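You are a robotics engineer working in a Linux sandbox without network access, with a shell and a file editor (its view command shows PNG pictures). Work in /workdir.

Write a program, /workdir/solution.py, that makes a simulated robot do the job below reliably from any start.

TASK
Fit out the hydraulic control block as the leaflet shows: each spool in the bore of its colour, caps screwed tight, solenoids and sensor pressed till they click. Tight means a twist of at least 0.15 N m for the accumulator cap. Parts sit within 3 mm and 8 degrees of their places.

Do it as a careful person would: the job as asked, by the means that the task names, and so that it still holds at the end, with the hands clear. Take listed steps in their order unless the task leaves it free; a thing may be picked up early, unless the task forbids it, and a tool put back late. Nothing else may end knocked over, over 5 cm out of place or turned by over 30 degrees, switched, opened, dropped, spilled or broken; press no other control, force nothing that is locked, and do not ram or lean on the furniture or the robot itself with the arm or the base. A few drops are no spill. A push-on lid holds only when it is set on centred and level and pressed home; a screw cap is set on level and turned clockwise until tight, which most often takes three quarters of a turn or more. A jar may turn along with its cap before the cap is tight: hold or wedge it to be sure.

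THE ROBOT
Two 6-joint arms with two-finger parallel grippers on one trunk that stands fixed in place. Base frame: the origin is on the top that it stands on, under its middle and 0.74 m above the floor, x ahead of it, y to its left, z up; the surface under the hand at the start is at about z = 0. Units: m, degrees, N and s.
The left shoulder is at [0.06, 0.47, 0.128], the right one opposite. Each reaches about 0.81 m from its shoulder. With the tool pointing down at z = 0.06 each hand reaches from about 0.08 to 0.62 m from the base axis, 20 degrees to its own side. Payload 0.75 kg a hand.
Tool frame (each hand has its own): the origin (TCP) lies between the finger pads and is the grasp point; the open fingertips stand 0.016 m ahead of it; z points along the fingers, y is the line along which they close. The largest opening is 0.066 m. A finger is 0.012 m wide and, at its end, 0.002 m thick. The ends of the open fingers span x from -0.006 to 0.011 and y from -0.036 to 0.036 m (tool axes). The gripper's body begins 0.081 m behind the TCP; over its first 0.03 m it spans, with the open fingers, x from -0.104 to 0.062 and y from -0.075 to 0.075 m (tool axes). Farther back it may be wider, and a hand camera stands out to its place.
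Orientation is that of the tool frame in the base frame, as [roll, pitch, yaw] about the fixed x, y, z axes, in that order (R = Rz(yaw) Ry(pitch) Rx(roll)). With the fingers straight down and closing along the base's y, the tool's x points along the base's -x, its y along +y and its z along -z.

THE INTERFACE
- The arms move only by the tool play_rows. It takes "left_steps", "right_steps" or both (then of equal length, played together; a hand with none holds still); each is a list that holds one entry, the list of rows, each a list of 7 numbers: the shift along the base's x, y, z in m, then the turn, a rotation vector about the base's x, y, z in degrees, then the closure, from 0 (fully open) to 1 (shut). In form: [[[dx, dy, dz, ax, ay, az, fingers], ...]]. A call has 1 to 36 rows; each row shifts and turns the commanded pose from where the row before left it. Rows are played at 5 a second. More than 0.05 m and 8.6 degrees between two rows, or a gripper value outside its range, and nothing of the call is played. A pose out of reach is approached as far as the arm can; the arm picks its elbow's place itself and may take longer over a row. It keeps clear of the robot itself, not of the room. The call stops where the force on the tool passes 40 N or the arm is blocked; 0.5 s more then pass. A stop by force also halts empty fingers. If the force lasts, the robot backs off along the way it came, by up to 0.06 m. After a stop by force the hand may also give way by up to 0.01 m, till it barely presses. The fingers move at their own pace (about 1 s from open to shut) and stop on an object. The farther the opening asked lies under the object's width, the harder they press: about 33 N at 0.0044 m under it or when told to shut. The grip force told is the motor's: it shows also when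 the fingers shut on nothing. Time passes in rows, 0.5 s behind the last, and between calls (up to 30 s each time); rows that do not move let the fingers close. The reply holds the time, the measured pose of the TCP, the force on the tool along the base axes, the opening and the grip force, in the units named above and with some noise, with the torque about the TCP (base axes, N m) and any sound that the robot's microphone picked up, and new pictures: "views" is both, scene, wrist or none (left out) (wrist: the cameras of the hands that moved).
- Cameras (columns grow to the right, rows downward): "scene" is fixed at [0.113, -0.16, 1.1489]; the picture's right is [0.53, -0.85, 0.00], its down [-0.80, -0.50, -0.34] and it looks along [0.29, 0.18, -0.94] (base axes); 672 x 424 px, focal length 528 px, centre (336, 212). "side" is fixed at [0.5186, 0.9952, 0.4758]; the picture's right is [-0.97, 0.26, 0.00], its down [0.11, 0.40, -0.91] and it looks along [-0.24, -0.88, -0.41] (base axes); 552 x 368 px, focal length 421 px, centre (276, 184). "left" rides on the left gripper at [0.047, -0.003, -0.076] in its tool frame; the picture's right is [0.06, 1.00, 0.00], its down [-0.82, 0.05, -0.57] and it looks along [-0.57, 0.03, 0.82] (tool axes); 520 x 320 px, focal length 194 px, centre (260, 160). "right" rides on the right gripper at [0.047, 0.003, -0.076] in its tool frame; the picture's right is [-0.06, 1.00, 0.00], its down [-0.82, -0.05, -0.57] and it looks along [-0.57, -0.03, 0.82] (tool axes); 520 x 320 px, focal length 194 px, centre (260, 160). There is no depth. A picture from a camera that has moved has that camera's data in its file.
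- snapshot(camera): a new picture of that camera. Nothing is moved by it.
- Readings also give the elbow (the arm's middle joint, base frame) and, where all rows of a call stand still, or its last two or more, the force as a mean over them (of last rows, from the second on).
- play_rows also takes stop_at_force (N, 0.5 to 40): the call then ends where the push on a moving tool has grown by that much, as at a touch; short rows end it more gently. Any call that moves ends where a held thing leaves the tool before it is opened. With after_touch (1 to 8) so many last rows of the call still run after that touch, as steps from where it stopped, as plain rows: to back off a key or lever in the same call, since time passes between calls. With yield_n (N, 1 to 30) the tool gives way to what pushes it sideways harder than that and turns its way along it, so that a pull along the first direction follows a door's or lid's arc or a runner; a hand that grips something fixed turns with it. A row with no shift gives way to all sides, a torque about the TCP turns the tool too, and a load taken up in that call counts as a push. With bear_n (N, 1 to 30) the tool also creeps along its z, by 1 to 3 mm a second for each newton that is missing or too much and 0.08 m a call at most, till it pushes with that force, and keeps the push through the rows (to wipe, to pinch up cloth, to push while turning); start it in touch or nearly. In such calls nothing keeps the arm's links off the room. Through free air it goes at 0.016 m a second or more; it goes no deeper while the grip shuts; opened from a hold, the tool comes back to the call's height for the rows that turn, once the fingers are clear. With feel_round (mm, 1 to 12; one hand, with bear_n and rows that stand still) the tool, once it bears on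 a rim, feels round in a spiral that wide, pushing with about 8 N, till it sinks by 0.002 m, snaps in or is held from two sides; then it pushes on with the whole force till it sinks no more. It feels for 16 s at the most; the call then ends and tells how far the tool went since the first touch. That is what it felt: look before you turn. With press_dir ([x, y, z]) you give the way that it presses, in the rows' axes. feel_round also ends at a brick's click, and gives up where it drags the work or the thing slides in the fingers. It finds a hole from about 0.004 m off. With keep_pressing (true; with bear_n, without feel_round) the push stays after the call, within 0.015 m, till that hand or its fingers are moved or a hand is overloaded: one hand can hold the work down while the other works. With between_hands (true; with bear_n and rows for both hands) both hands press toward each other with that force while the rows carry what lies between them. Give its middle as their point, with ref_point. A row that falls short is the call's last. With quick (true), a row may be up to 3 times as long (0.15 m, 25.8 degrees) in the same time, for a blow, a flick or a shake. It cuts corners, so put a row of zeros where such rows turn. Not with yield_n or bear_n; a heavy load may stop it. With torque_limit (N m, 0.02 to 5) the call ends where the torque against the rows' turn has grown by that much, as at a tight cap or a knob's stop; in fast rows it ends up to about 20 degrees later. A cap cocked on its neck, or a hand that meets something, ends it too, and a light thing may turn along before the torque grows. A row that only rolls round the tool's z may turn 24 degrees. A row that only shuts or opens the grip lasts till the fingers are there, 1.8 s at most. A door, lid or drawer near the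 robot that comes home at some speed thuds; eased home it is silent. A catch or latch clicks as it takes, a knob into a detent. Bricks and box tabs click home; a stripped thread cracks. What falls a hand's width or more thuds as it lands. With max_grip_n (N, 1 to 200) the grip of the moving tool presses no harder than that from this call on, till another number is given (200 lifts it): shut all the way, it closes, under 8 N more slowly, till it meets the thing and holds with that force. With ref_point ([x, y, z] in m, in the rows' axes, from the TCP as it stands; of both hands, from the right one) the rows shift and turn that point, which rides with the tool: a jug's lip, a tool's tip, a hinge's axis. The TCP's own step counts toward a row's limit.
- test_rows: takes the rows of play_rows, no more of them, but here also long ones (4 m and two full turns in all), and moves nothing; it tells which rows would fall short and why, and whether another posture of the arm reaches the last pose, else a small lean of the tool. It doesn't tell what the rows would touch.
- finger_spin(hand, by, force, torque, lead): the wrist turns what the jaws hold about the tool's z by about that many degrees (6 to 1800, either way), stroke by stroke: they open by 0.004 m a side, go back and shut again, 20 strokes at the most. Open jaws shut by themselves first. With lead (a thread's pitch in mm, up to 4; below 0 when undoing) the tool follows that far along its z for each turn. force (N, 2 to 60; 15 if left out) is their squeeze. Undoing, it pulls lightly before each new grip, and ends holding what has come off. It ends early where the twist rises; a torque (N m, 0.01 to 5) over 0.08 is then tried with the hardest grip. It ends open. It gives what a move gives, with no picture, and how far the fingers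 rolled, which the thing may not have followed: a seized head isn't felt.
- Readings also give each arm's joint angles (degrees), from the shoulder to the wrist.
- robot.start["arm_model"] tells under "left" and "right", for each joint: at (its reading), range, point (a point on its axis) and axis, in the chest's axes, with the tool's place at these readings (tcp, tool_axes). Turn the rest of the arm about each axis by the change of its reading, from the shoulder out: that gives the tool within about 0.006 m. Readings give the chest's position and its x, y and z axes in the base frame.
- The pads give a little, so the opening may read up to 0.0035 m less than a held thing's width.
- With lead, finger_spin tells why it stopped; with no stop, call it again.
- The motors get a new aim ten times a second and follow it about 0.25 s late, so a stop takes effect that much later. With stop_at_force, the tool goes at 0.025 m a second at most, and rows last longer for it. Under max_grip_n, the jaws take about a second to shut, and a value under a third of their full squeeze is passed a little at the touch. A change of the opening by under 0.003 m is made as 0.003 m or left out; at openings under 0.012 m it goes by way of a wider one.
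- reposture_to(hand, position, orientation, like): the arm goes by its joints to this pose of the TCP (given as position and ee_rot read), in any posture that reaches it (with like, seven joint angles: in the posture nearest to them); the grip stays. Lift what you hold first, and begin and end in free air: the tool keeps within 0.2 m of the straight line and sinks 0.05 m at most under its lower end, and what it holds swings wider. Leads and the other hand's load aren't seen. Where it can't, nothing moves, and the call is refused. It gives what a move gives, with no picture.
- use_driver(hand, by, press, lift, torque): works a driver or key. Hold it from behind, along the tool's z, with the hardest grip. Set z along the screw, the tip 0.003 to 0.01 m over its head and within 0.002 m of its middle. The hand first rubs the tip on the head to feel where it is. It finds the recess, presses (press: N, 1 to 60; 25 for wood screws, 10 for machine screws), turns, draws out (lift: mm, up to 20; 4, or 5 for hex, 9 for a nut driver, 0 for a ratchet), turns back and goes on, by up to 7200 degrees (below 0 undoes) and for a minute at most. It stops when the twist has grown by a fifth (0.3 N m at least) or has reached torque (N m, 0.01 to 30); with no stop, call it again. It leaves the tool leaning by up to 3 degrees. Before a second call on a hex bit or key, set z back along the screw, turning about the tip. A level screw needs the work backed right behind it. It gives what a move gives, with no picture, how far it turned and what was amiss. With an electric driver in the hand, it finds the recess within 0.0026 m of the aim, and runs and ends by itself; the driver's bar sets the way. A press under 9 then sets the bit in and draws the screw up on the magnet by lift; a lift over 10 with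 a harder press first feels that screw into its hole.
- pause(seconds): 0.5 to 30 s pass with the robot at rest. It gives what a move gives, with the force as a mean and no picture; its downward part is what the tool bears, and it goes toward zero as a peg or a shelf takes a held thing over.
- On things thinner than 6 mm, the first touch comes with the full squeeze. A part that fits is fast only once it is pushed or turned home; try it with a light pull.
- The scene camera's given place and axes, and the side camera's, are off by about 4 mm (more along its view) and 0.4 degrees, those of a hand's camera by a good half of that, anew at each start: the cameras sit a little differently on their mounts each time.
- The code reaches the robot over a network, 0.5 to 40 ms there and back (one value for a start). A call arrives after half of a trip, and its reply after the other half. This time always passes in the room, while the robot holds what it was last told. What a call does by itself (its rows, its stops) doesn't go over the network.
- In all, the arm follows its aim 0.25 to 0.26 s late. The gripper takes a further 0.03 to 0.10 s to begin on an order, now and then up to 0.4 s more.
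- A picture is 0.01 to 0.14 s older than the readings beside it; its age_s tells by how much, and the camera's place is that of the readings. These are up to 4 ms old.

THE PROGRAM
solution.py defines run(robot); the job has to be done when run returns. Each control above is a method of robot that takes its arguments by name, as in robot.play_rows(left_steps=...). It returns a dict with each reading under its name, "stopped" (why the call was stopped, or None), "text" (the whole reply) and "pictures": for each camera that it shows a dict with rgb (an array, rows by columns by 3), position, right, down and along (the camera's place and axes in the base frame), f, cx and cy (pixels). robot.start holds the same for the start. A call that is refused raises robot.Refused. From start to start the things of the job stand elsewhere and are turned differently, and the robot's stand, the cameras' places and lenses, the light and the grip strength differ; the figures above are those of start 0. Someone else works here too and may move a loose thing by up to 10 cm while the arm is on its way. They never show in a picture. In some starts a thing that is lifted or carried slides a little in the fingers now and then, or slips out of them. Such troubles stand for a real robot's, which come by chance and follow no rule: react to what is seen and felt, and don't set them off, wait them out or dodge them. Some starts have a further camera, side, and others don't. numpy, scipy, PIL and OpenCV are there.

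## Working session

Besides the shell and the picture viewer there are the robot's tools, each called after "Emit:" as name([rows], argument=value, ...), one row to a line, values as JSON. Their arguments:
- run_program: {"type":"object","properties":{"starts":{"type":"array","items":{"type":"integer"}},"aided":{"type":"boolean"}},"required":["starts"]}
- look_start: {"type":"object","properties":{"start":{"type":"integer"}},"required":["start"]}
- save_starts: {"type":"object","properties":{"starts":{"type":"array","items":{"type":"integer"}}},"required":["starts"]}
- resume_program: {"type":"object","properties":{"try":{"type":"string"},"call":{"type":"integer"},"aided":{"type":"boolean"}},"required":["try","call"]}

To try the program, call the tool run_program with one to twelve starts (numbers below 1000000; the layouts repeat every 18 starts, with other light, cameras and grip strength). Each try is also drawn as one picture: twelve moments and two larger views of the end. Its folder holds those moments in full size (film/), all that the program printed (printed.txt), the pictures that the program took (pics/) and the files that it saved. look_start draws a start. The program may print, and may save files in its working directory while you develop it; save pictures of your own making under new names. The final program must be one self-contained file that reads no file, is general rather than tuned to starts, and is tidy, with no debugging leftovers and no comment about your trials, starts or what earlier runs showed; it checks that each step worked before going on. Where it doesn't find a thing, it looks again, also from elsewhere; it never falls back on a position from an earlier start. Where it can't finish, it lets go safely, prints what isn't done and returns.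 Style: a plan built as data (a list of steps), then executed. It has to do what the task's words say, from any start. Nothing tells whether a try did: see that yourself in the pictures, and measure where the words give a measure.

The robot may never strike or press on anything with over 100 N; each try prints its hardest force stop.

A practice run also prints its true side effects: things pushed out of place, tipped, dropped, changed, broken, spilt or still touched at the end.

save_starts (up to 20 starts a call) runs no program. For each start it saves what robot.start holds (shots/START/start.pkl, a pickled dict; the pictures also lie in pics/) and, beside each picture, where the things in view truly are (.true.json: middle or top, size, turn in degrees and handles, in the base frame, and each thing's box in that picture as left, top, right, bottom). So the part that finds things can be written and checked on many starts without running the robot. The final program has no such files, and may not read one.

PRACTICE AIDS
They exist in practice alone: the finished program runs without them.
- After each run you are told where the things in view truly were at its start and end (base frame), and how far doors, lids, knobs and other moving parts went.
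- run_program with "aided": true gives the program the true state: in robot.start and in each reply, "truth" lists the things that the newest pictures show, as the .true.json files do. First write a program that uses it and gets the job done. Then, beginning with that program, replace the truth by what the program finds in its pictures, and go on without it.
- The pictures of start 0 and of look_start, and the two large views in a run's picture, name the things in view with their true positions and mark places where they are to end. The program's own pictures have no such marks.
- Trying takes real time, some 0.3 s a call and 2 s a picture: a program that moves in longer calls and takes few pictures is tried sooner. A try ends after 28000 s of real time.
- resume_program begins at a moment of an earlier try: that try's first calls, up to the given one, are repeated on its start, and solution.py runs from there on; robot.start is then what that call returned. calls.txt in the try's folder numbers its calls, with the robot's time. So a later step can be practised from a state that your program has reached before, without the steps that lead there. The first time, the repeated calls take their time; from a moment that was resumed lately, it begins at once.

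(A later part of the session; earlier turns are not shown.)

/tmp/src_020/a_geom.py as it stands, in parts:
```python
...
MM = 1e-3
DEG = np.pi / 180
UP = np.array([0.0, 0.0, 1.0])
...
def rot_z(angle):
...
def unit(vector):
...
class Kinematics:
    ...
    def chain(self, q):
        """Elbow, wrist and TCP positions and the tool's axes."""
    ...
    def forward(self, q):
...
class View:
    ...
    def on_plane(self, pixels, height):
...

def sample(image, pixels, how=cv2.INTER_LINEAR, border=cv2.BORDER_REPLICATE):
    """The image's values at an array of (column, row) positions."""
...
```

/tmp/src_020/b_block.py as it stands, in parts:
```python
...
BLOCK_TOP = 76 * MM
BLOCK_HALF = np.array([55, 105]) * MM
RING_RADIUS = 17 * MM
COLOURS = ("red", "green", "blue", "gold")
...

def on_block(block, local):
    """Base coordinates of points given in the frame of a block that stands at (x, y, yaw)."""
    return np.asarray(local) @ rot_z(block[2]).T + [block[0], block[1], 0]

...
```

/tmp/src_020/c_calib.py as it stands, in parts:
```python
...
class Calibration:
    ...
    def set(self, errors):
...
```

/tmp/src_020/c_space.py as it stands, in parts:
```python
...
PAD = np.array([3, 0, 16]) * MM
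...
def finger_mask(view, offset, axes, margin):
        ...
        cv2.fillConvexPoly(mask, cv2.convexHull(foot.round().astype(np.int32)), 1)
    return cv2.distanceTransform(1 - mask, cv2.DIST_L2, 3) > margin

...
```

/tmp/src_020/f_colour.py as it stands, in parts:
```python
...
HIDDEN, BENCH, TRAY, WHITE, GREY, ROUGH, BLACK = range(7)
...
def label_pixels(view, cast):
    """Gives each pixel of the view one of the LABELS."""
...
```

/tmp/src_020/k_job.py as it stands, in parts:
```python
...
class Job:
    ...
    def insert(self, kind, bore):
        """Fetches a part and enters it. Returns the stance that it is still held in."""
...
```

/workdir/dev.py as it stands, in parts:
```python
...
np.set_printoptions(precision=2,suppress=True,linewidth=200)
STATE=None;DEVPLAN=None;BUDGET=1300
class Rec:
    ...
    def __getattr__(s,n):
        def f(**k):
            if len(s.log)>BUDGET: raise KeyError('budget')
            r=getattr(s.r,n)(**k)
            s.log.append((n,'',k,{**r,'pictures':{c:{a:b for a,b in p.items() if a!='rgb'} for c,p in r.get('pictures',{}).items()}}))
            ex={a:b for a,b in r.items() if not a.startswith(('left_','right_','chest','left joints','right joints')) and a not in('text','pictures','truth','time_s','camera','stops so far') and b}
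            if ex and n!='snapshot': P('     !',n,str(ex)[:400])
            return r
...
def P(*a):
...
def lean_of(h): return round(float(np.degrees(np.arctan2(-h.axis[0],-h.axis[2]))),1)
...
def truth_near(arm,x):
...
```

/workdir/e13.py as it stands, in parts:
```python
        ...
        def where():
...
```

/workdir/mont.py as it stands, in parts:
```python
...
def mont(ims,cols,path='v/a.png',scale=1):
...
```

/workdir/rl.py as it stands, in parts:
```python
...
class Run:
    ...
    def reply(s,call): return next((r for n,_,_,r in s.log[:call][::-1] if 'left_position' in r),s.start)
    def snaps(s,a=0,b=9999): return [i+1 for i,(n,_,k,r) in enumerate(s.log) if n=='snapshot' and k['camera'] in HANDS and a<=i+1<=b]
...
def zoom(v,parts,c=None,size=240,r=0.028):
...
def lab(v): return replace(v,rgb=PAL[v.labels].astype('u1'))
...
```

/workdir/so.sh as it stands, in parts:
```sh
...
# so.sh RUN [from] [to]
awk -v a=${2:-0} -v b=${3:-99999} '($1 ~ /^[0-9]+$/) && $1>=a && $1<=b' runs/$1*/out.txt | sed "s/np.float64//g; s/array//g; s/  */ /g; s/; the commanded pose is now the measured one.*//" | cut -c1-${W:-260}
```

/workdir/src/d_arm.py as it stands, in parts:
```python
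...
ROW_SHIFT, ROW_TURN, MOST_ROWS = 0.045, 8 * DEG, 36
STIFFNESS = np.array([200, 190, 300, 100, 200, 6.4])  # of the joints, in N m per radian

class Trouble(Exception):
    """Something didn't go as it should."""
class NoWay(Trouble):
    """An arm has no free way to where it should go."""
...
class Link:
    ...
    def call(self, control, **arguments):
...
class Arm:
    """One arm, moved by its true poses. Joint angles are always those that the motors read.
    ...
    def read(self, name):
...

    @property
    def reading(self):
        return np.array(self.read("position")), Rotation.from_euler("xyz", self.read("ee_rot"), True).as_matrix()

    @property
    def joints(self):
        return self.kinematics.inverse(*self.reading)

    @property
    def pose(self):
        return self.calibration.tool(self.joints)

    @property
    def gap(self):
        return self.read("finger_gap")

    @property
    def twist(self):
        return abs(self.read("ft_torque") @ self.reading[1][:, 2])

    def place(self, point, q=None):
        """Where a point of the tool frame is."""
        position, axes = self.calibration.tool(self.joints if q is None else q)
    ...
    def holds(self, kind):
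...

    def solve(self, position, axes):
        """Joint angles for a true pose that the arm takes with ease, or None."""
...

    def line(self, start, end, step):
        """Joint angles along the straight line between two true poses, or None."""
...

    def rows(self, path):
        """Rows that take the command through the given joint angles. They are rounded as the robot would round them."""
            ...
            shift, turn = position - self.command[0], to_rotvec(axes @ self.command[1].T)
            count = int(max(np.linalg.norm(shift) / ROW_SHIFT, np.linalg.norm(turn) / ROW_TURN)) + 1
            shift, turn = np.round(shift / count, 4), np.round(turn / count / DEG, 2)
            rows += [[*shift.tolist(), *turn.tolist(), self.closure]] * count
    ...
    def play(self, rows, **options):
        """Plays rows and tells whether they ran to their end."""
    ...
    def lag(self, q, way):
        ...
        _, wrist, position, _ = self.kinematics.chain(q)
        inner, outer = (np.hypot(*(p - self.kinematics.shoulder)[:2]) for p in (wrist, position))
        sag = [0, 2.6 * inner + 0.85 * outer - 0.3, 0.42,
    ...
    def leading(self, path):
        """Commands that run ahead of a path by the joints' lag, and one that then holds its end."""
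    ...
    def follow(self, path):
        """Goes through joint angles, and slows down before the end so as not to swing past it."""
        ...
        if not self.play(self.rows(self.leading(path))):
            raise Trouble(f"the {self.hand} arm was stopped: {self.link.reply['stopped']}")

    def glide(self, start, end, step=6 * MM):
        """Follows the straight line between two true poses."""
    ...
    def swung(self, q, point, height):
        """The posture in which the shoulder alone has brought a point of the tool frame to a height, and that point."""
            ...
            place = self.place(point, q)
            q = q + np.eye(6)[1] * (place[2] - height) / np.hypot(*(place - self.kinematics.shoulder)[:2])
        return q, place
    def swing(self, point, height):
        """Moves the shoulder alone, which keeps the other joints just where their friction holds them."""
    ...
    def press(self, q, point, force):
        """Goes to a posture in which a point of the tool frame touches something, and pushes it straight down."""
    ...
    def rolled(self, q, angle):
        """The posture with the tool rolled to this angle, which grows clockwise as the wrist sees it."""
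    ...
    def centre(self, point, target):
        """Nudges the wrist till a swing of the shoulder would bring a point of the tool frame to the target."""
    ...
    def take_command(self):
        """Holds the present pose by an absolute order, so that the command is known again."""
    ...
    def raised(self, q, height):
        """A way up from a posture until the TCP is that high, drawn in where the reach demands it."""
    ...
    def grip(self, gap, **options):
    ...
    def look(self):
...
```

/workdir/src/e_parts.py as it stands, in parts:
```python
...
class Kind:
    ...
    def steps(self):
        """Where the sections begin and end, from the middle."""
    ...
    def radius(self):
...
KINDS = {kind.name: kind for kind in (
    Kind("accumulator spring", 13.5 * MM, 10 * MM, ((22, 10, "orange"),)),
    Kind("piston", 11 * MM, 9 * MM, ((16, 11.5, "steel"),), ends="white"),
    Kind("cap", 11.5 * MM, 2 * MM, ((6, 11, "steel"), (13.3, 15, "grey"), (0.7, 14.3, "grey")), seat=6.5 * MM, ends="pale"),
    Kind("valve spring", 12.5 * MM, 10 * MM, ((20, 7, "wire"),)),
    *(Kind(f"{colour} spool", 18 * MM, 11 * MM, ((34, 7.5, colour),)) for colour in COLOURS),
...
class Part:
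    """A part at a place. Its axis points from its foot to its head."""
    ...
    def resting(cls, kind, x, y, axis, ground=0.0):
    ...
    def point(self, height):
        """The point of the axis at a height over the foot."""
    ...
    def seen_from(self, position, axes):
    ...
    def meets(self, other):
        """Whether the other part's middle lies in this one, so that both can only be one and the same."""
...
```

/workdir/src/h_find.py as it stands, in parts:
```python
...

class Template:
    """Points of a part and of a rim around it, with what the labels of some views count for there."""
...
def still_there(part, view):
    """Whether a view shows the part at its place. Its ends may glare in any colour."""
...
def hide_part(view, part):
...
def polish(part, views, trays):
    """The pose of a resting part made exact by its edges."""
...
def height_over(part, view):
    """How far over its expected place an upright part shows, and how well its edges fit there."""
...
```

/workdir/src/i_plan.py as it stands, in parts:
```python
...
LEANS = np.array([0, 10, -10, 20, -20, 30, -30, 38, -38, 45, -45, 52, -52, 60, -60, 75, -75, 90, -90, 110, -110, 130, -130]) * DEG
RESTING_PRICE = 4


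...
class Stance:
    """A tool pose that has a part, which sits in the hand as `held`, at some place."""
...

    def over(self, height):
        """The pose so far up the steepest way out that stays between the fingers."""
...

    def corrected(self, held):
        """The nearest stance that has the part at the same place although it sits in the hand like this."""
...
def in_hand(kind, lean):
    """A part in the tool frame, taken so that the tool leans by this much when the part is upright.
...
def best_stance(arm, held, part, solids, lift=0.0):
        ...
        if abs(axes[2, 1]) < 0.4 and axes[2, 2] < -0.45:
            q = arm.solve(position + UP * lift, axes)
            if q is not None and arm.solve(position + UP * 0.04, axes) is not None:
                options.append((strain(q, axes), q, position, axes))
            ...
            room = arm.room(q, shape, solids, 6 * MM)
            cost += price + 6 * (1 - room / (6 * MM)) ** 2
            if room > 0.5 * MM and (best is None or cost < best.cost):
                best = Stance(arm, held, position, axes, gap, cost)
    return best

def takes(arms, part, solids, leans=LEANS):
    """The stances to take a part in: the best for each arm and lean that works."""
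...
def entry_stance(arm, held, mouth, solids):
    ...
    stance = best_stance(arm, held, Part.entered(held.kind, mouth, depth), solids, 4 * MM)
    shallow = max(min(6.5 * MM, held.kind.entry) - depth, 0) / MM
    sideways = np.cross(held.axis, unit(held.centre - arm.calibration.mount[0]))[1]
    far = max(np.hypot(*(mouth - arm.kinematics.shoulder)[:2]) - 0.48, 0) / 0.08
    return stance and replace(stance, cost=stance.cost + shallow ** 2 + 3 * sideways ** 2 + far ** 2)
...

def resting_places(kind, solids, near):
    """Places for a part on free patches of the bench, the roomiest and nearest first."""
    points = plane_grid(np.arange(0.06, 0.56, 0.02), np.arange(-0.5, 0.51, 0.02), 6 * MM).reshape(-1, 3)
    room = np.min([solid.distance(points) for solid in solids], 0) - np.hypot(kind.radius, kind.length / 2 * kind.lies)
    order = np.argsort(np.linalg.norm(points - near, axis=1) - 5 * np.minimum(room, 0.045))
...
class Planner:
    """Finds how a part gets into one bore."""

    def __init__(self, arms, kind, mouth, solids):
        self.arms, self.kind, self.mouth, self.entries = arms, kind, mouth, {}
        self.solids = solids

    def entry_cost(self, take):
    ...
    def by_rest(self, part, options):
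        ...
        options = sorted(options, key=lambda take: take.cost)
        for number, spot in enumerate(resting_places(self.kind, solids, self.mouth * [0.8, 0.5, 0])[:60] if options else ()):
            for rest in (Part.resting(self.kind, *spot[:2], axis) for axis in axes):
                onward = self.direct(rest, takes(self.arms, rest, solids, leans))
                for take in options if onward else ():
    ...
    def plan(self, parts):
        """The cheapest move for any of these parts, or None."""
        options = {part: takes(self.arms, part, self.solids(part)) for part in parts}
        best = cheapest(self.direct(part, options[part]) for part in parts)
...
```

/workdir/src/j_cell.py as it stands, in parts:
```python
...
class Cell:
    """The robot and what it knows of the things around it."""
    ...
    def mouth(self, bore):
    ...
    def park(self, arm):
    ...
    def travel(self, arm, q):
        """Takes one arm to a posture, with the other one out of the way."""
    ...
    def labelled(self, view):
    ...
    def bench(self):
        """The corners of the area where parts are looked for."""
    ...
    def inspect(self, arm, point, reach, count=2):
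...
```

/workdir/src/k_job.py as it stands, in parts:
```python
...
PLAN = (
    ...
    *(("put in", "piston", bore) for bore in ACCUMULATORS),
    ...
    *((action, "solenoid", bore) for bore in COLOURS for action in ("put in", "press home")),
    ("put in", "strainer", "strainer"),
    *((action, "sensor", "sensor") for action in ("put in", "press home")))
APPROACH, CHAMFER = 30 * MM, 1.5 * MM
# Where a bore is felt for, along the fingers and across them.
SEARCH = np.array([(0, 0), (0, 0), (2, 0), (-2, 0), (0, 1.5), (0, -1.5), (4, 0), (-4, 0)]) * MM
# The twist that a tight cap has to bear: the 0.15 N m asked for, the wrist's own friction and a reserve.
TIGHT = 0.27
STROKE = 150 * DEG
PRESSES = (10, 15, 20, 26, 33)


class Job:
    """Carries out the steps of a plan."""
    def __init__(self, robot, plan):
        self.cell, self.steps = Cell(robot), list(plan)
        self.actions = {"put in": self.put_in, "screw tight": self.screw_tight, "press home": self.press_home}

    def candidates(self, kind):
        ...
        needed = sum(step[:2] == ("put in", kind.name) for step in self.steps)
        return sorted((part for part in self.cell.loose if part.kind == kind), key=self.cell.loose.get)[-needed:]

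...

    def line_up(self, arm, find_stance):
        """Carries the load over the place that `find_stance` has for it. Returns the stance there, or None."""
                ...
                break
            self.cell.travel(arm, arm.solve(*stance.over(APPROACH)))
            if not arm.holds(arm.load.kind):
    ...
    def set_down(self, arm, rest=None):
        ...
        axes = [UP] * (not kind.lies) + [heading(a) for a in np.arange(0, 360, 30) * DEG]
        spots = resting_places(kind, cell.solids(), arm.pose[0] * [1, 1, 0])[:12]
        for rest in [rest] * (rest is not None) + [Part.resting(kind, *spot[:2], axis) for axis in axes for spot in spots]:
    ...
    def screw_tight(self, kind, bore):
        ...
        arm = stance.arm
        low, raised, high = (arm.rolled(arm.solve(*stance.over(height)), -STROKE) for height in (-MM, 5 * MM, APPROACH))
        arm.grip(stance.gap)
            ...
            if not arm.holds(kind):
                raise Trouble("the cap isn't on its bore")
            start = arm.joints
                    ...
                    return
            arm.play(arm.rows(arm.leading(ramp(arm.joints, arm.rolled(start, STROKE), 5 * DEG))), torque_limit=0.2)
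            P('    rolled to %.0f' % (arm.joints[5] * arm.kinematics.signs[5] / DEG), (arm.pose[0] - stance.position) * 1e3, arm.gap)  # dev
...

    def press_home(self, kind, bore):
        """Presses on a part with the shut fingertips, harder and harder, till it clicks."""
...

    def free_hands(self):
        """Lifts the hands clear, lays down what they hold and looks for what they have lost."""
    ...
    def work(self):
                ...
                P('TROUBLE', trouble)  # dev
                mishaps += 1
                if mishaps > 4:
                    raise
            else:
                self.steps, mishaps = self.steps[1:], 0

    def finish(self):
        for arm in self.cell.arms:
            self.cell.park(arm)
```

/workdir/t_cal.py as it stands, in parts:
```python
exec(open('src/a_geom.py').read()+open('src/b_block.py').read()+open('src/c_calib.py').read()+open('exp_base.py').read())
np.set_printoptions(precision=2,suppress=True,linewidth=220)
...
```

```bash
cd /workdir && python3 - <<'E'
def edit(p,*pairs):
    s=open(p).read()
    for a,b in pairs:
        assert s.count(a)==1,(p,a,s.count(a))
        s=s.replace(a,b)
    open(p,'w').write(s)
def between(p,a,b):
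    s=open(p).read();i=s.index(a);return s[i:s.index(b,i)]
p='src/d_arm.py'
edit(p,
('STIFFNESS = ','FOOT_ZONE = 0.2, 0.16  # radius and height round an arm\'s foot, where the robot may refuse a posture\nSTIFFNESS = '),
(between(p,'    def solve(self','    def line(self'),'''    def radius(self, point):
        return np.hypot(*(point - self.kinematics.shoulder)[:2])

    def solve(self, position, axes, nearest=FOOT_ZONE[0]):
        """Joint angles for a true pose that the arm takes with ease, or None."""
        q = self.calibration.joints(position, axes)
        low, high = np.array([[-60, -60, 26, -110, 12, -165], [72, 66, 160, 110, 120, 165]]) * DEG
        if q is None or (q < low).any() or (q > high).any():
            return None
        _, wrist, tool, _ = self.kinematics.chain(q)
        return q if self.radius(wrist) > 0.17 and (self.radius(tool) > nearest or tool[2] > FOOT_ZONE[1]) else None

'''),
('def rows(self, path):','def rows(self, path, stretch=1):'),
('np.linalg.norm(turn) / ROW_TURN)) + 1\n            shift, turn = np.round','np.linalg.norm(turn) / ROW_TURN) / stretch) + 1\n            shift, turn = np.round'),
('inner, outer = (np.hypot(*(p - self.kinematics.shoulder)[:2]) for p in (wrist, position))','inner, outer = self.radius(wrist), self.radius(position)'),
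('/ np.hypot(*(place - self.kinematics.shoulder)[:2])','/ self.radius(place)'),
('''            raise Trouble(f"the {self.hand} arm was stopped: {self.link.reply['stopped']}")
''','''            reason = self.link.reply["stopped"]
            raise Trouble(f"the {self.hand} arm was {reason}") if reason else NoWay(f"the {self.hand} arm fell short")

    def admits(self, path):
        """Asks the robot whether the hand may come from above and go through these joint angles."""
        if self.command is None:
            self.take_command()
        command, above = self.command, self.raised(path[0], 0.2)[-1]
        rows = self.rows(self.leading([*np.linspace(self.joints, above, 6)[1:], *path]), 10)
        self.command = command
        return not any("fall short" in key for key in self.link.call("test_rows", **{f"{self.hand}_steps": [rows]}))
'''))
p='src/i_plan.py'
edit(p,
('RESTING_PRICE = 4\n','RESTING_PRICE, RETRY_PRICE = 4, 3\nAPPROACH = 30 * MM\n'),
(between(p,'    def over(self','    def corrected('),'''    @property
    def outward(self):
        """The way out of the zone round the arm's foot, or no way if the stance isn't in there."""
        inside = self.arm.radius(self.arm.kinematics.forward(self.arm.calibration.joints(self.position, self.axes))[0]) < FOOT_ZONE[0]
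        return inside * unit((self.position - self.arm.kinematics.shoulder) * [1, 1, 0])

    def over(self, height):
        """The pose so far up the way out, which stays between the fingers."""
        way = UP + 0.6 * self.outward
        return self.position + height * unit(way - self.axes[:, 1] * (way @ self.axes[:, 1])), self.axes

    def posture(self, height):
        return self.arm.calibration.joints(*self.over(height))

    def admitted(self):
        tight = replace(self, position=self.position - 2 * MM * self.outward)
        return not self.outward.any() or self.arm.admits([tight.posture(APPROACH * share) for share in (1, 0.5, 0, 0.5, 1)])

    def resembles(self, other):
        return np.linalg.norm(self.position - other.position) < 0.03 and np.linalg.norm(self.axes - other.axes) < 0.3

'''),
('''            q = arm.solve(position + UP * lift, axes)
            if q is not None and arm.solve(position + UP * 0.04, axes) is not None:''','''            q = arm.solve(position + UP * lift, axes, 0.11)
            if q is not None and arm.solve(position + UP * 0.04, axes, 0.11) is not None:'''),
('''            cost += price + 6 * (1 - room / (6 * MM)) ** 2
            if room > 0.5 * MM and (best is None or cost < best.cost):
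                best = Stance(arm, held, position, axes, gap, cost)
''','''            stance = Stance(arm, held, position, axes, gap, cost + price + 6 * (1 - room / (6 * MM)) ** 2)
            if room > 0.5 * MM and (best is None or stance.cost < best.cost) and stance.admitted():
                best = stance
'''),
('shallow = max(min(6.5 * MM, held.kind.entry) - depth, 0) / MM','shallow = max(min(8.5 * MM, held.kind.entry) - depth, 0) / (1.5 * MM)'),
('max(np.hypot(*(mouth - arm.kinematics.shoulder)[:2]) - 0.48, 0)','max(arm.radius(mouth) - 0.48, 0)'),
('np.arange(0.06, 0.56, 0.02), np.arange(-0.5, 0.51, 0.02)','np.arange(0.06, 0.56, 0.02), np.arange(-0.5, 0.51, 0.02)'),
('''    """Finds how a part gets into one bore."""

    def __init__(self, arms, kind, mouth, solids):
        self.arms, self.kind, self.mouth, self.entries = arms, kind, mouth, {}
        self.solids = solids
''','''    """Finds how a part gets into one bore, if it can be by other stances than those tried before."""

    def __init__(self, arms, kind, mouth, solids, tried):
        self.arms, self.kind, self.mouth, self.solids, self.tried = arms, kind, mouth, solids, tried
        self.entries = {}

    def options(self, part):
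        return [replace(take, cost=take.cost + RETRY_PRICE * sum(map(take.resembles, self.tried)))
                for take in takes(self.arms, part, self.solids(part))]
'''),
('options = {part: takes(self.arms, part, self.solids(part)) for part in parts}','options = {part: self.options(part) for part in parts}'),
('''            for rest in (Part.resting(self.kind, *spot[:2], axis) for axis in axes):
''','''            for rest in (Part.resting(self.kind, *spot[:2], axis) for axis in axes):
'''))
edit(p,('''def resting_places(kind, solids, near):''','''def resting_places(kind, arms, solids, near):'''),
('''    room = np.min([solid.distance(points)''','''    points = points[[min(arm.radius(point) for arm in arms) > FOOT_ZONE[0] + 0.04 for point in points]]
    room = np.min([solid.distance(points)'''),
('resting_places(self.kind, solids,','resting_places(self.kind, self.arms, solids,'))
p='src/k_job.py'
edit(p,
('''    ("put in", "strainer", "strainer"),
''','''    *((action, "strainer", "strainer") for action in ("put in", "push down")),
'''),
('APPROACH, CHAMFER = 30 * MM, 1.5 * MM\n','CHAMFER = 1.5 * MM\n# What fits a part by less than this share may be a shadow or a hole.\nBELIEVED = 0.38\n'),
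('TIGHT = 0.27','TIGHT = 0.21'),
('''class Job:''','''class Astray(Trouble):
    """A part that was put in isn't at its bore."""


class Job:'''),
('''        self.cell, self.steps = Cell(robot), list(plan)
        self.actions = {"put in": self.put_in, "screw tight": self.screw_tight, "press home": self.press_home}
''','''        self.cell, self.steps, self.tried = Cell(robot), list(plan), []
        self.actions = {"put in": self.put_in, "screw tight": self.screw_tight, "press home": self.press_home,
                        "push down": self.push_down}
'''),
(between(p,'        return sorted((part for part in self.cell.loose if','    def line_up('),'''        parts = [part for part, share in self.cell.loose.items() if part.kind == kind and share > BELIEVED]
        return sorted(parts, key=self.cell.loose.get, reverse=True)[:needed]

    def planner(self, kind, bore):
        return Planner(self.cell.arms, kind, self.cell.mouth(bore), self.cell.solids, self.tried)

    def choose(self, kind, bore):
        """The way to go on with a part of this kind, or with one in its way, that has just been seen from close by."""
        seen, searches = [], 0
        for _ in range(12):
            planner, parts = self.planner(kind, bore), self.candidates(kind)
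            move = (planner.plan([part for part in parts if part in seen])
                    or planner.plan([part for part in parts if part not in seen]))
            unseen = [part for part in parts if part not in seen]
            if move is None and unseen:
                seen += self.find_again(min(self.cell.arms, key=lambda arm: arm.radius(unseen[0].centre)), unseen[0])
                continue
            move = move or self.clearing(parts, bore)
            P('  plan', move and (move.take.arm.hand, move.part.kind.name, (move.part.centre * 1e3).round(), lean_of(move.take.held), round(move.cost, 1), move.rest and move.rest.centre))  # dev
            if move is None:
                searches += 1
                if searches > 2:
                    break
                self.search(kind, searches * 10 * DEG)
                seen = []
            elif move.part in seen:
                return move
            else:
                seen += self.find_again(move.take.arm, move.part)
        raise Trouble(f"no {kind.name} was found that a hand can take")

    def clearing(self, parts, bore):
        """The move that takes away the nearest thing that can be moved from beside one of these parts, or None."""
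        others = [other for kind in KINDS.values() for other in self.candidates(kind)]
        pairs = [(np.linalg.norm(part.centre - other.centre), other) for part in parts for other in others if other is not part]
        for distance, other in sorted(pairs, key=lambda pair: pair[0]):
            planner = self.planner(other.kind, bore)
            move = distance < 0.07 and planner.by_rest(other, planner.options(other))
            if move:
                return move
        return None

    def search(self, kind, swing):
        """Surveys the bench anew, and then looks closely at the things that can't be what they seem."""
        cell = self.cell
        cell.survey(swing)
        known = [part for other in KINDS.values() for part in self.candidates(other)]
        for part in sorted(set(cell.loose) - set(known), key=cell.loose.get, reverse=True)[:8]:
            if not self.candidates(kind):
                cell.inspect(min(cell.arms, key=lambda arm: arm.radius(part.centre)), part.centre, 0.035)

    def find_again(self, arm, part):
        """The parts that show where one was. If none of its kind does, the bench around is searched."""
        cell = self.cell
        seen = cell.inspect(arm, part.centre, 0.035)
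        cell.loose.pop(part, None)
        if any(other.kind == part.kind and cell.loose[other] > BELIEVED for other in seen):
            return seen
        return [other for other in cell.inspect(arm, part.centre, 0.13, 5) if part.meets(other)]

    def pick(self, part, take):
        """Takes a part from the bench. Tells whether it was where it had been seen and is now in the hand."""
        cell, arm = self.cell, take.arm
        self.tried.append(take)
        arm.grip(take.gap)
        cell.travel(arm, take.posture(APPROACH))
        view = cell.labelled(arm.look())
        if not still_there(part, view):
            P('  NOT THERE')  # dev
            return False
        exact = polish(part, cell.close_ups + [view], cell.trays)
        goal = take.position + (exact.centre - part.centre) * [1, 1, 0.5], take.axes
        arm.glide(take.over(APPROACH), goal)
        P('  grip: polish', (exact.centre - part.centre) * 1e3, 'miss', (arm.pose[0] - goal[0]) * 1e3)  # dev
        if 1.5 * MM < abs(arm.pose[0][2] - goal[0][2]) < 5 * MM:
            arm.swing(np.zeros(3), goal[0][2])
            P('   miss', (arm.pose[0] - goal[0]) * 1e3)  # dev
        held = exact.seen_from(*arm.pose)
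        if arm.pose[0][2] - goal[0][2] < 3 * MM:
            arm.grip(0)
        if arm.holds(part.kind):
            del cell.loose[part]
            axis = held.axis * np.sign(held.axis @ take.held.axis)
            arm.load = Part(part.kind, held.centre * [1, 0, 1], unit(axis * [1, 0, 1]))
        else:
            P('  NO HOLD', arm.gap)  # dev
            arm.grip(take.gap)
        arm.glide(goal, take.over(APPROACH))
        return arm.load is not None

'''),
('self.cell.travel(arm, arm.solve(*stance.over(APPROACH)))','self.cell.travel(arm, stance.posture(APPROACH))'),
('resting_places(kind, cell.solids(),','resting_places(kind, cell.arms, cell.solids(),'),
('''        low, raised, high = (arm.rolled(arm.solve(*stance.over(height)), -STROKE) for height in (-MM, 5 * MM, APPROACH))''',
'''        low, raised, high = (arm.rolled(stance.posture(height), -STROKE) for height in (0, 6 * MM, APPROACH))'''),
(between(p,'                raise Trouble("the cap isn\'t on its bore")','            arm.play(arm.rows('),'''                raise Astray("the cap isn't on its bore")
            start, twists = arm.joints, []
            for angle in (3, 6, 9, 12):
                arm.follow([arm.rolled(start, angle * DEG - STROKE)])
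                twists.append(arm.twist)
                if twists[-1] < 0.1 and len(twists) > 1:
                    break
            P('    twist', np.array(twists)) if max(twists) > 0.08 else 0  # dev
            if sorted(twists)[-2] > TIGHT:
                arm.grip(stance.gap)
                arm.glide(arm.pose, (stance.over(APPROACH)[0], arm.pose[1]))
                P('  truth', truth_near(arm, self.cell.mouth(bore)), 'height', height_over(self.cell.fitted[bore], arm.look()))  # dev
                return
'''),
(between(p,'    def press_home(','    def free_hands('),'''    def press(self, kind, bore, forces, done):
        """Presses on a part with the shut fingertips, harder and harder, till `done` says so of their height over its seat."""
        top = self.cell.fitted[bore].point(kind.length)
        stance = self.reach_fitted(bore, [in_hand(replace(kind, grip=kind.length), lean) for lean in LEANS[:7]])
        arm, tip = stance.arm, PAD - [np.clip(30 * stance.axes[2, 0], -4.5, 4.5) * MM, 0, 0]
        self.cell.travel(arm, arm.swung(stance.posture(0), tip, top[2] + APPROACH)[0])
        arm.grip(0)
        arm.swing(tip, top[2] + 15 * MM)
        arm.centre(tip, top)
        touch = arm.swung(arm.joints, tip, top[2])[0]
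        for force in forces:
            arm.press(touch, tip, force)
            height = arm.place(tip)[2] - top[2]
            P('  press', force, arm.hand, lean_of(stance.held), (arm.place(tip) - top) * 1e3, arm.read('ft_force'))  # dev
            if height < -6 * MM or done(height):
                break
        arm.glide(arm.pose, stance.over(APPROACH))
        if height < -6 * MM and not done(np.inf):
            raise Astray(f"the {kind.name} isn't in its bore")
        if not done(height):
            raise Trouble(f"the {kind.name} didn't go home")

    def press_home(self, kind, bore):
        self.press(kind, bore, (10, 15, 20, 26, 33), lambda height: "snap" in self.cell.link.heard)

    def push_down(self, kind, bore):
        self.press(kind, bore, (8, 12, 16), lambda height: height < 2 * MM)

'''),
('''                mishaps += 1
                if mishaps > 4:
                    raise
            else:
                self.steps, mishaps = self.steps[1:], 0

    def finish(self):
        for arm in self.cell.arms:
            self.cell.park(arm)
''','''                mishaps += 1
                if mishaps > 5:
                    raise
                if isinstance(trouble, Astray):
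                    del self.cell.fitted[bore]
                    self.steps.insert(0, ("put in", name, bore))
            else:
                self.steps, self.tried, mishaps = self.steps[1:], [], 0

    def finish(self):
        for arm in self.cell.arms:
            self.cell.park(arm)


def run(robot):
    job = Job(robot, PLAN)
    for stage in ((job.cell.prepare, job.work), (job.free_hands, job.finish)):
        try:
            for task in stage:
                task()
        except Trouble as trouble:
            print(f"Stopped, because {trouble}.")
    for action, name, bore in job.steps:
        print(f"Not done: {action}, {name}, {bore} bore.")
'''),
('PRESSES = (10, 15, 20, 26, 33)\n',''))
edit('dev.py',("if ex and n!='snapshot'","if ex and n not in('snapshot','test_rows')"),("BUDGET=1300","BUDGET=1250"),("'camera','stops so far')","'camera','stops so far')"),
("if len(s.log)>BUDGET:","if sum(l[0]!='test_rows' for l in s.log)>BUDGET:"))
E
cat t_plan.py
```

```text
exec(open('t_plan0.py').read().split("if __name__=='__main__':\n  for s in map(int,sys.argv[1:]):\n    b,fur")[0])
ACC=('left accumulator','right accumulator')
STEPS=[(k,b) for k in('accumulator spring','piston','cap') for b in ACC]+[('valve spring',c) for c in COLOURS]+[(c+' spool',c) for c in COLOURS]+[('solenoid',c) for c in COLOURS]+[('strainer','strainer'),('sensor','sensor')]
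def lean(st): return int(round(np.degrees(np.arctan2(-st.held.axis[0],-st.held.axis[2]))))
def simulate(b,fur,PP,arms):
    fitted=[];o=[]
    def solids(w): return fur+[x for p in PP+fitted if p is not w for x in p.solids()]
    for kn,bore in STEPS:
        k=KINDS[kn];mouth=on_block(b,BORES[bore]);txt=kn[:3]+':'
        for n in range(3):
            t=time.time();m=Planner(list(arms.values()),k,mouth,solids).plan([p for p in PP if p.kind==k]);t=time.time()-t
            if m is None: txt+='NONE%s'%[p.centre[:2] for p in PP if p.kind==k];break
            txt+='%s%d/%.0f'%(m.take.arm.hand[0],lean(m.take),m.cost)+('(%.0fs)'%t if t>5 else '');PP.remove(m.part)
            if m.rest is None: break
            PP.append(m.rest);txt+='>'
        if kn in('cap','solenoid','sensor'): fitted.append(Part(k,mouth+UP*(k.length/2-k.entry),UP))
        o.append(txt)
    print('  ',' '.join(o))
if __name__=='__main__':
  for s in map(int,sys.argv[1:]):
    w=world(s);t=time.time();print(s);simulate(*w);print('   %.0fs'%(time.time()-t))
```

```bash
cd /workdir
cat > t2.py <<'E'
exec(open('rl.py').read())
ims=[]
for s,a,b in ((0,1109,1122),(1,326,327),(3,284,284),(3,308,308),(3,332,333),(7,1007,1100),(2,1021,1100)):
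    r=Run(f'022_start{s}');S=r.snaps(a,b)[:5];print(s,S)
    for c in S:
        v=r.view(c);ims.append(zoom(v,[],on_block(v.job.cell.block,[0,0,BLOCK_TOP]) if b-a>2 else v.arm.pose[0]*[1,1,0]+UP*BLOCK_TOP,300,0.11 if b-a>2 else 0.05))
mont(ims,5)
E
python3 t2.py
```

```text
0 [1113, 1115, 1117, 1119, 1121]
1 [326, 327]
3 [284]
3 [308]
3 [332, 333]
7 []
2 [1021]
```

View /workdir/v/a.png

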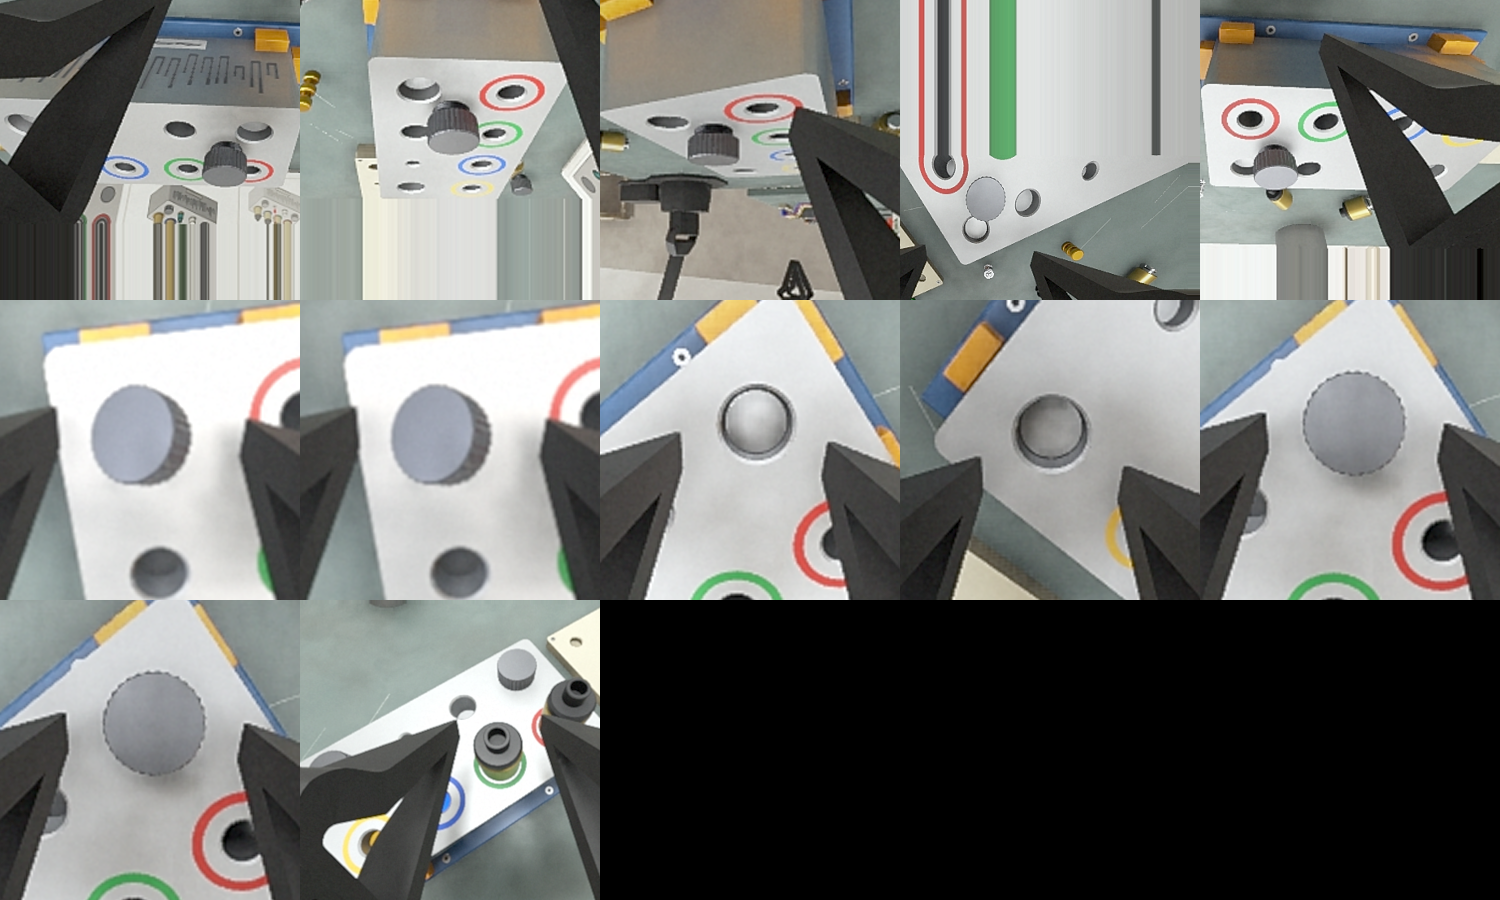

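```bash
cd /workdir && cat >> util.py <<'E'
E
cat > ed.py <<'E'
def edit(p,*pairs):
    s=open(p).read()
    for a,b in pairs:
        assert s.count(a)==1,(p,a,s.count(a))
        s=s.replace(a,b)
    open(p,'w').write(s)
def between(p,a,b):
    s=open(p).read();i=s.index(a);return s[i:s.index(b,i)] if b else s[i:]
E
python3 - <<'E'
from ed import *
edit('src/b_block.py',(between('src/b_block.py','BORES = ','\n\ndef on_block'),'''# Each bore's place on the top and the radius of its mouth, in mm.
LAYOUT = {"red": (27.5, 75, 9.5), "green": (27.5, 25, 9.5), "blue": (27.5, -25, 9.5), "gold": (27.5, -75, 9.5),
          "left accumulator": (-27.5, 75, 13.5), "strainer": (-27.5, 25, 11.5), "sensor": (-27.5, -25, 6.5),
          "right accumulator": (-27.5, -75, 13.5)}
BORES = {name: np.array([x * MM, y * MM, BLOCK_TOP]) for name, (x, y, _) in LAYOUT.items()}
'''))
edit('src/h_find.py',('''class Template:''','''def hide_all_but_top(view, block, fitted):
    """Leaves labels only for what lies on the block. That shows by its edges, as the top is smooth but for bores and rings."""
    for part in fitted:
        hide_part(view, part)
    rows, columns = view.labels.shape
    spots = view.on_plane(np.stack(np.meshgrid(np.arange(columns), np.arange(rows)), -1), BLOCK_TOP)
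    local = (spots - [*block[:2], 0]) @ rot_z(block[2])
    top = (np.abs(local[..., :2]) < BLOCK_HALF - 2.5 * MM).all(-1) & (view.labels != HIDDEN)
    plain = top.copy()
    for name, (*_, mouth) in LAYOUT.items():
        radius = np.linalg.norm(local - BORES[name], axis=-1)
        plain &= (radius > mouth * MM + 0.5 * MM) & ((np.abs(radius - RING_RADIUS) > 2.5 * MM) | (name not in COLOURS))
    plain = clearance(~plain) > 2.5
    image = cv2.GaussianBlur(np.log(view.rgb.astype(np.float32) + 25), (0, 0), 0.8)
    edges = plain & (np.hypot(*np.gradient(image, axis=(0, 1))).max(-1) > 0.035)
    edges &= cv2.blur(edges.astype(np.float32), (7, 7)) > 0.2
    reach = 15 * MM * view.f / np.maximum((spots - view.position) @ view.axes[:, 2], 0.05)
    thing = top & (clearance(clearance(edges) > reach) > reach)
    view.labels = np.where(thing, np.where(view.labels < WHITE, GREY, view.labels), plain * BENCH).astype(np.uint8)
    return view


class Template:'''))
edit('src/a_geom.py',('''def sample(image''','''def clearance(mask):
    """How many pixels away from each pixel the nearest one of the mask is."""
    return cv2.distanceTransform(np.uint8(mask == 0), cv2.DIST_L2, 5)


def sample(image'''))
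edit('src/c_space.py',('cv2.distanceTransform(1 - mask, cv2.DIST_L2, 3) > margin','clearance(mask) > margin'))
E
cat > t_top.py <<'E'
exec(open('rl.py').read())
def raw(r,c,j=None):
    j=j or r.job(c);j.cell.labelled=lambda v,*a:label_pixels(v,j.cell.casts[v.hand]);return r.view(c,j)
def releases(name):
    r=Run(name);step=None
    for l in open(r.dir+'/out.txt').read().splitlines():
        w=l.split()
        if len(w)>1 and w[1]=='==': step=eval(l[l.index('('):l.index(')')+1])
        if len(w)>1 and w[1]=='truth' and step[0]=='put in':
            c=int(w[0]);j=r.job(c-1);yield r,c,step,raw(r,c,j)
if __name__=='__main__':
    ims=[]
    for s in map(int,sys.argv[1:]):
        for r,c,step,v in releases(f'022_start{s}'):
            cell=v.job.cell;m=cell.mouth(step[2]);hide_all_but_top(v,cell.block,cell.fitted.values())
            ims.append(np.vstack([zoom(v,[],m,110,0.045),zoom(lab(v),[],m,110,0.045)]))
    r=Run('022_start0')
    for c in (1113,1115,1117,1119,1121):
        v=raw(r,c);cell=v.job.cell;hide_all_but_top(v,cell.block,[]);m=on_block(cell.block,[0,0.05,BLOCK_TOP]);ims.append(np.vstack([zoom(v,[],m,110,0.06),zoom(lab(v),[],m,110,0.06)]))
    mont(ims,14)
E
python3 t_top.py 1 2 3 7
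```

```text
(no output)
```

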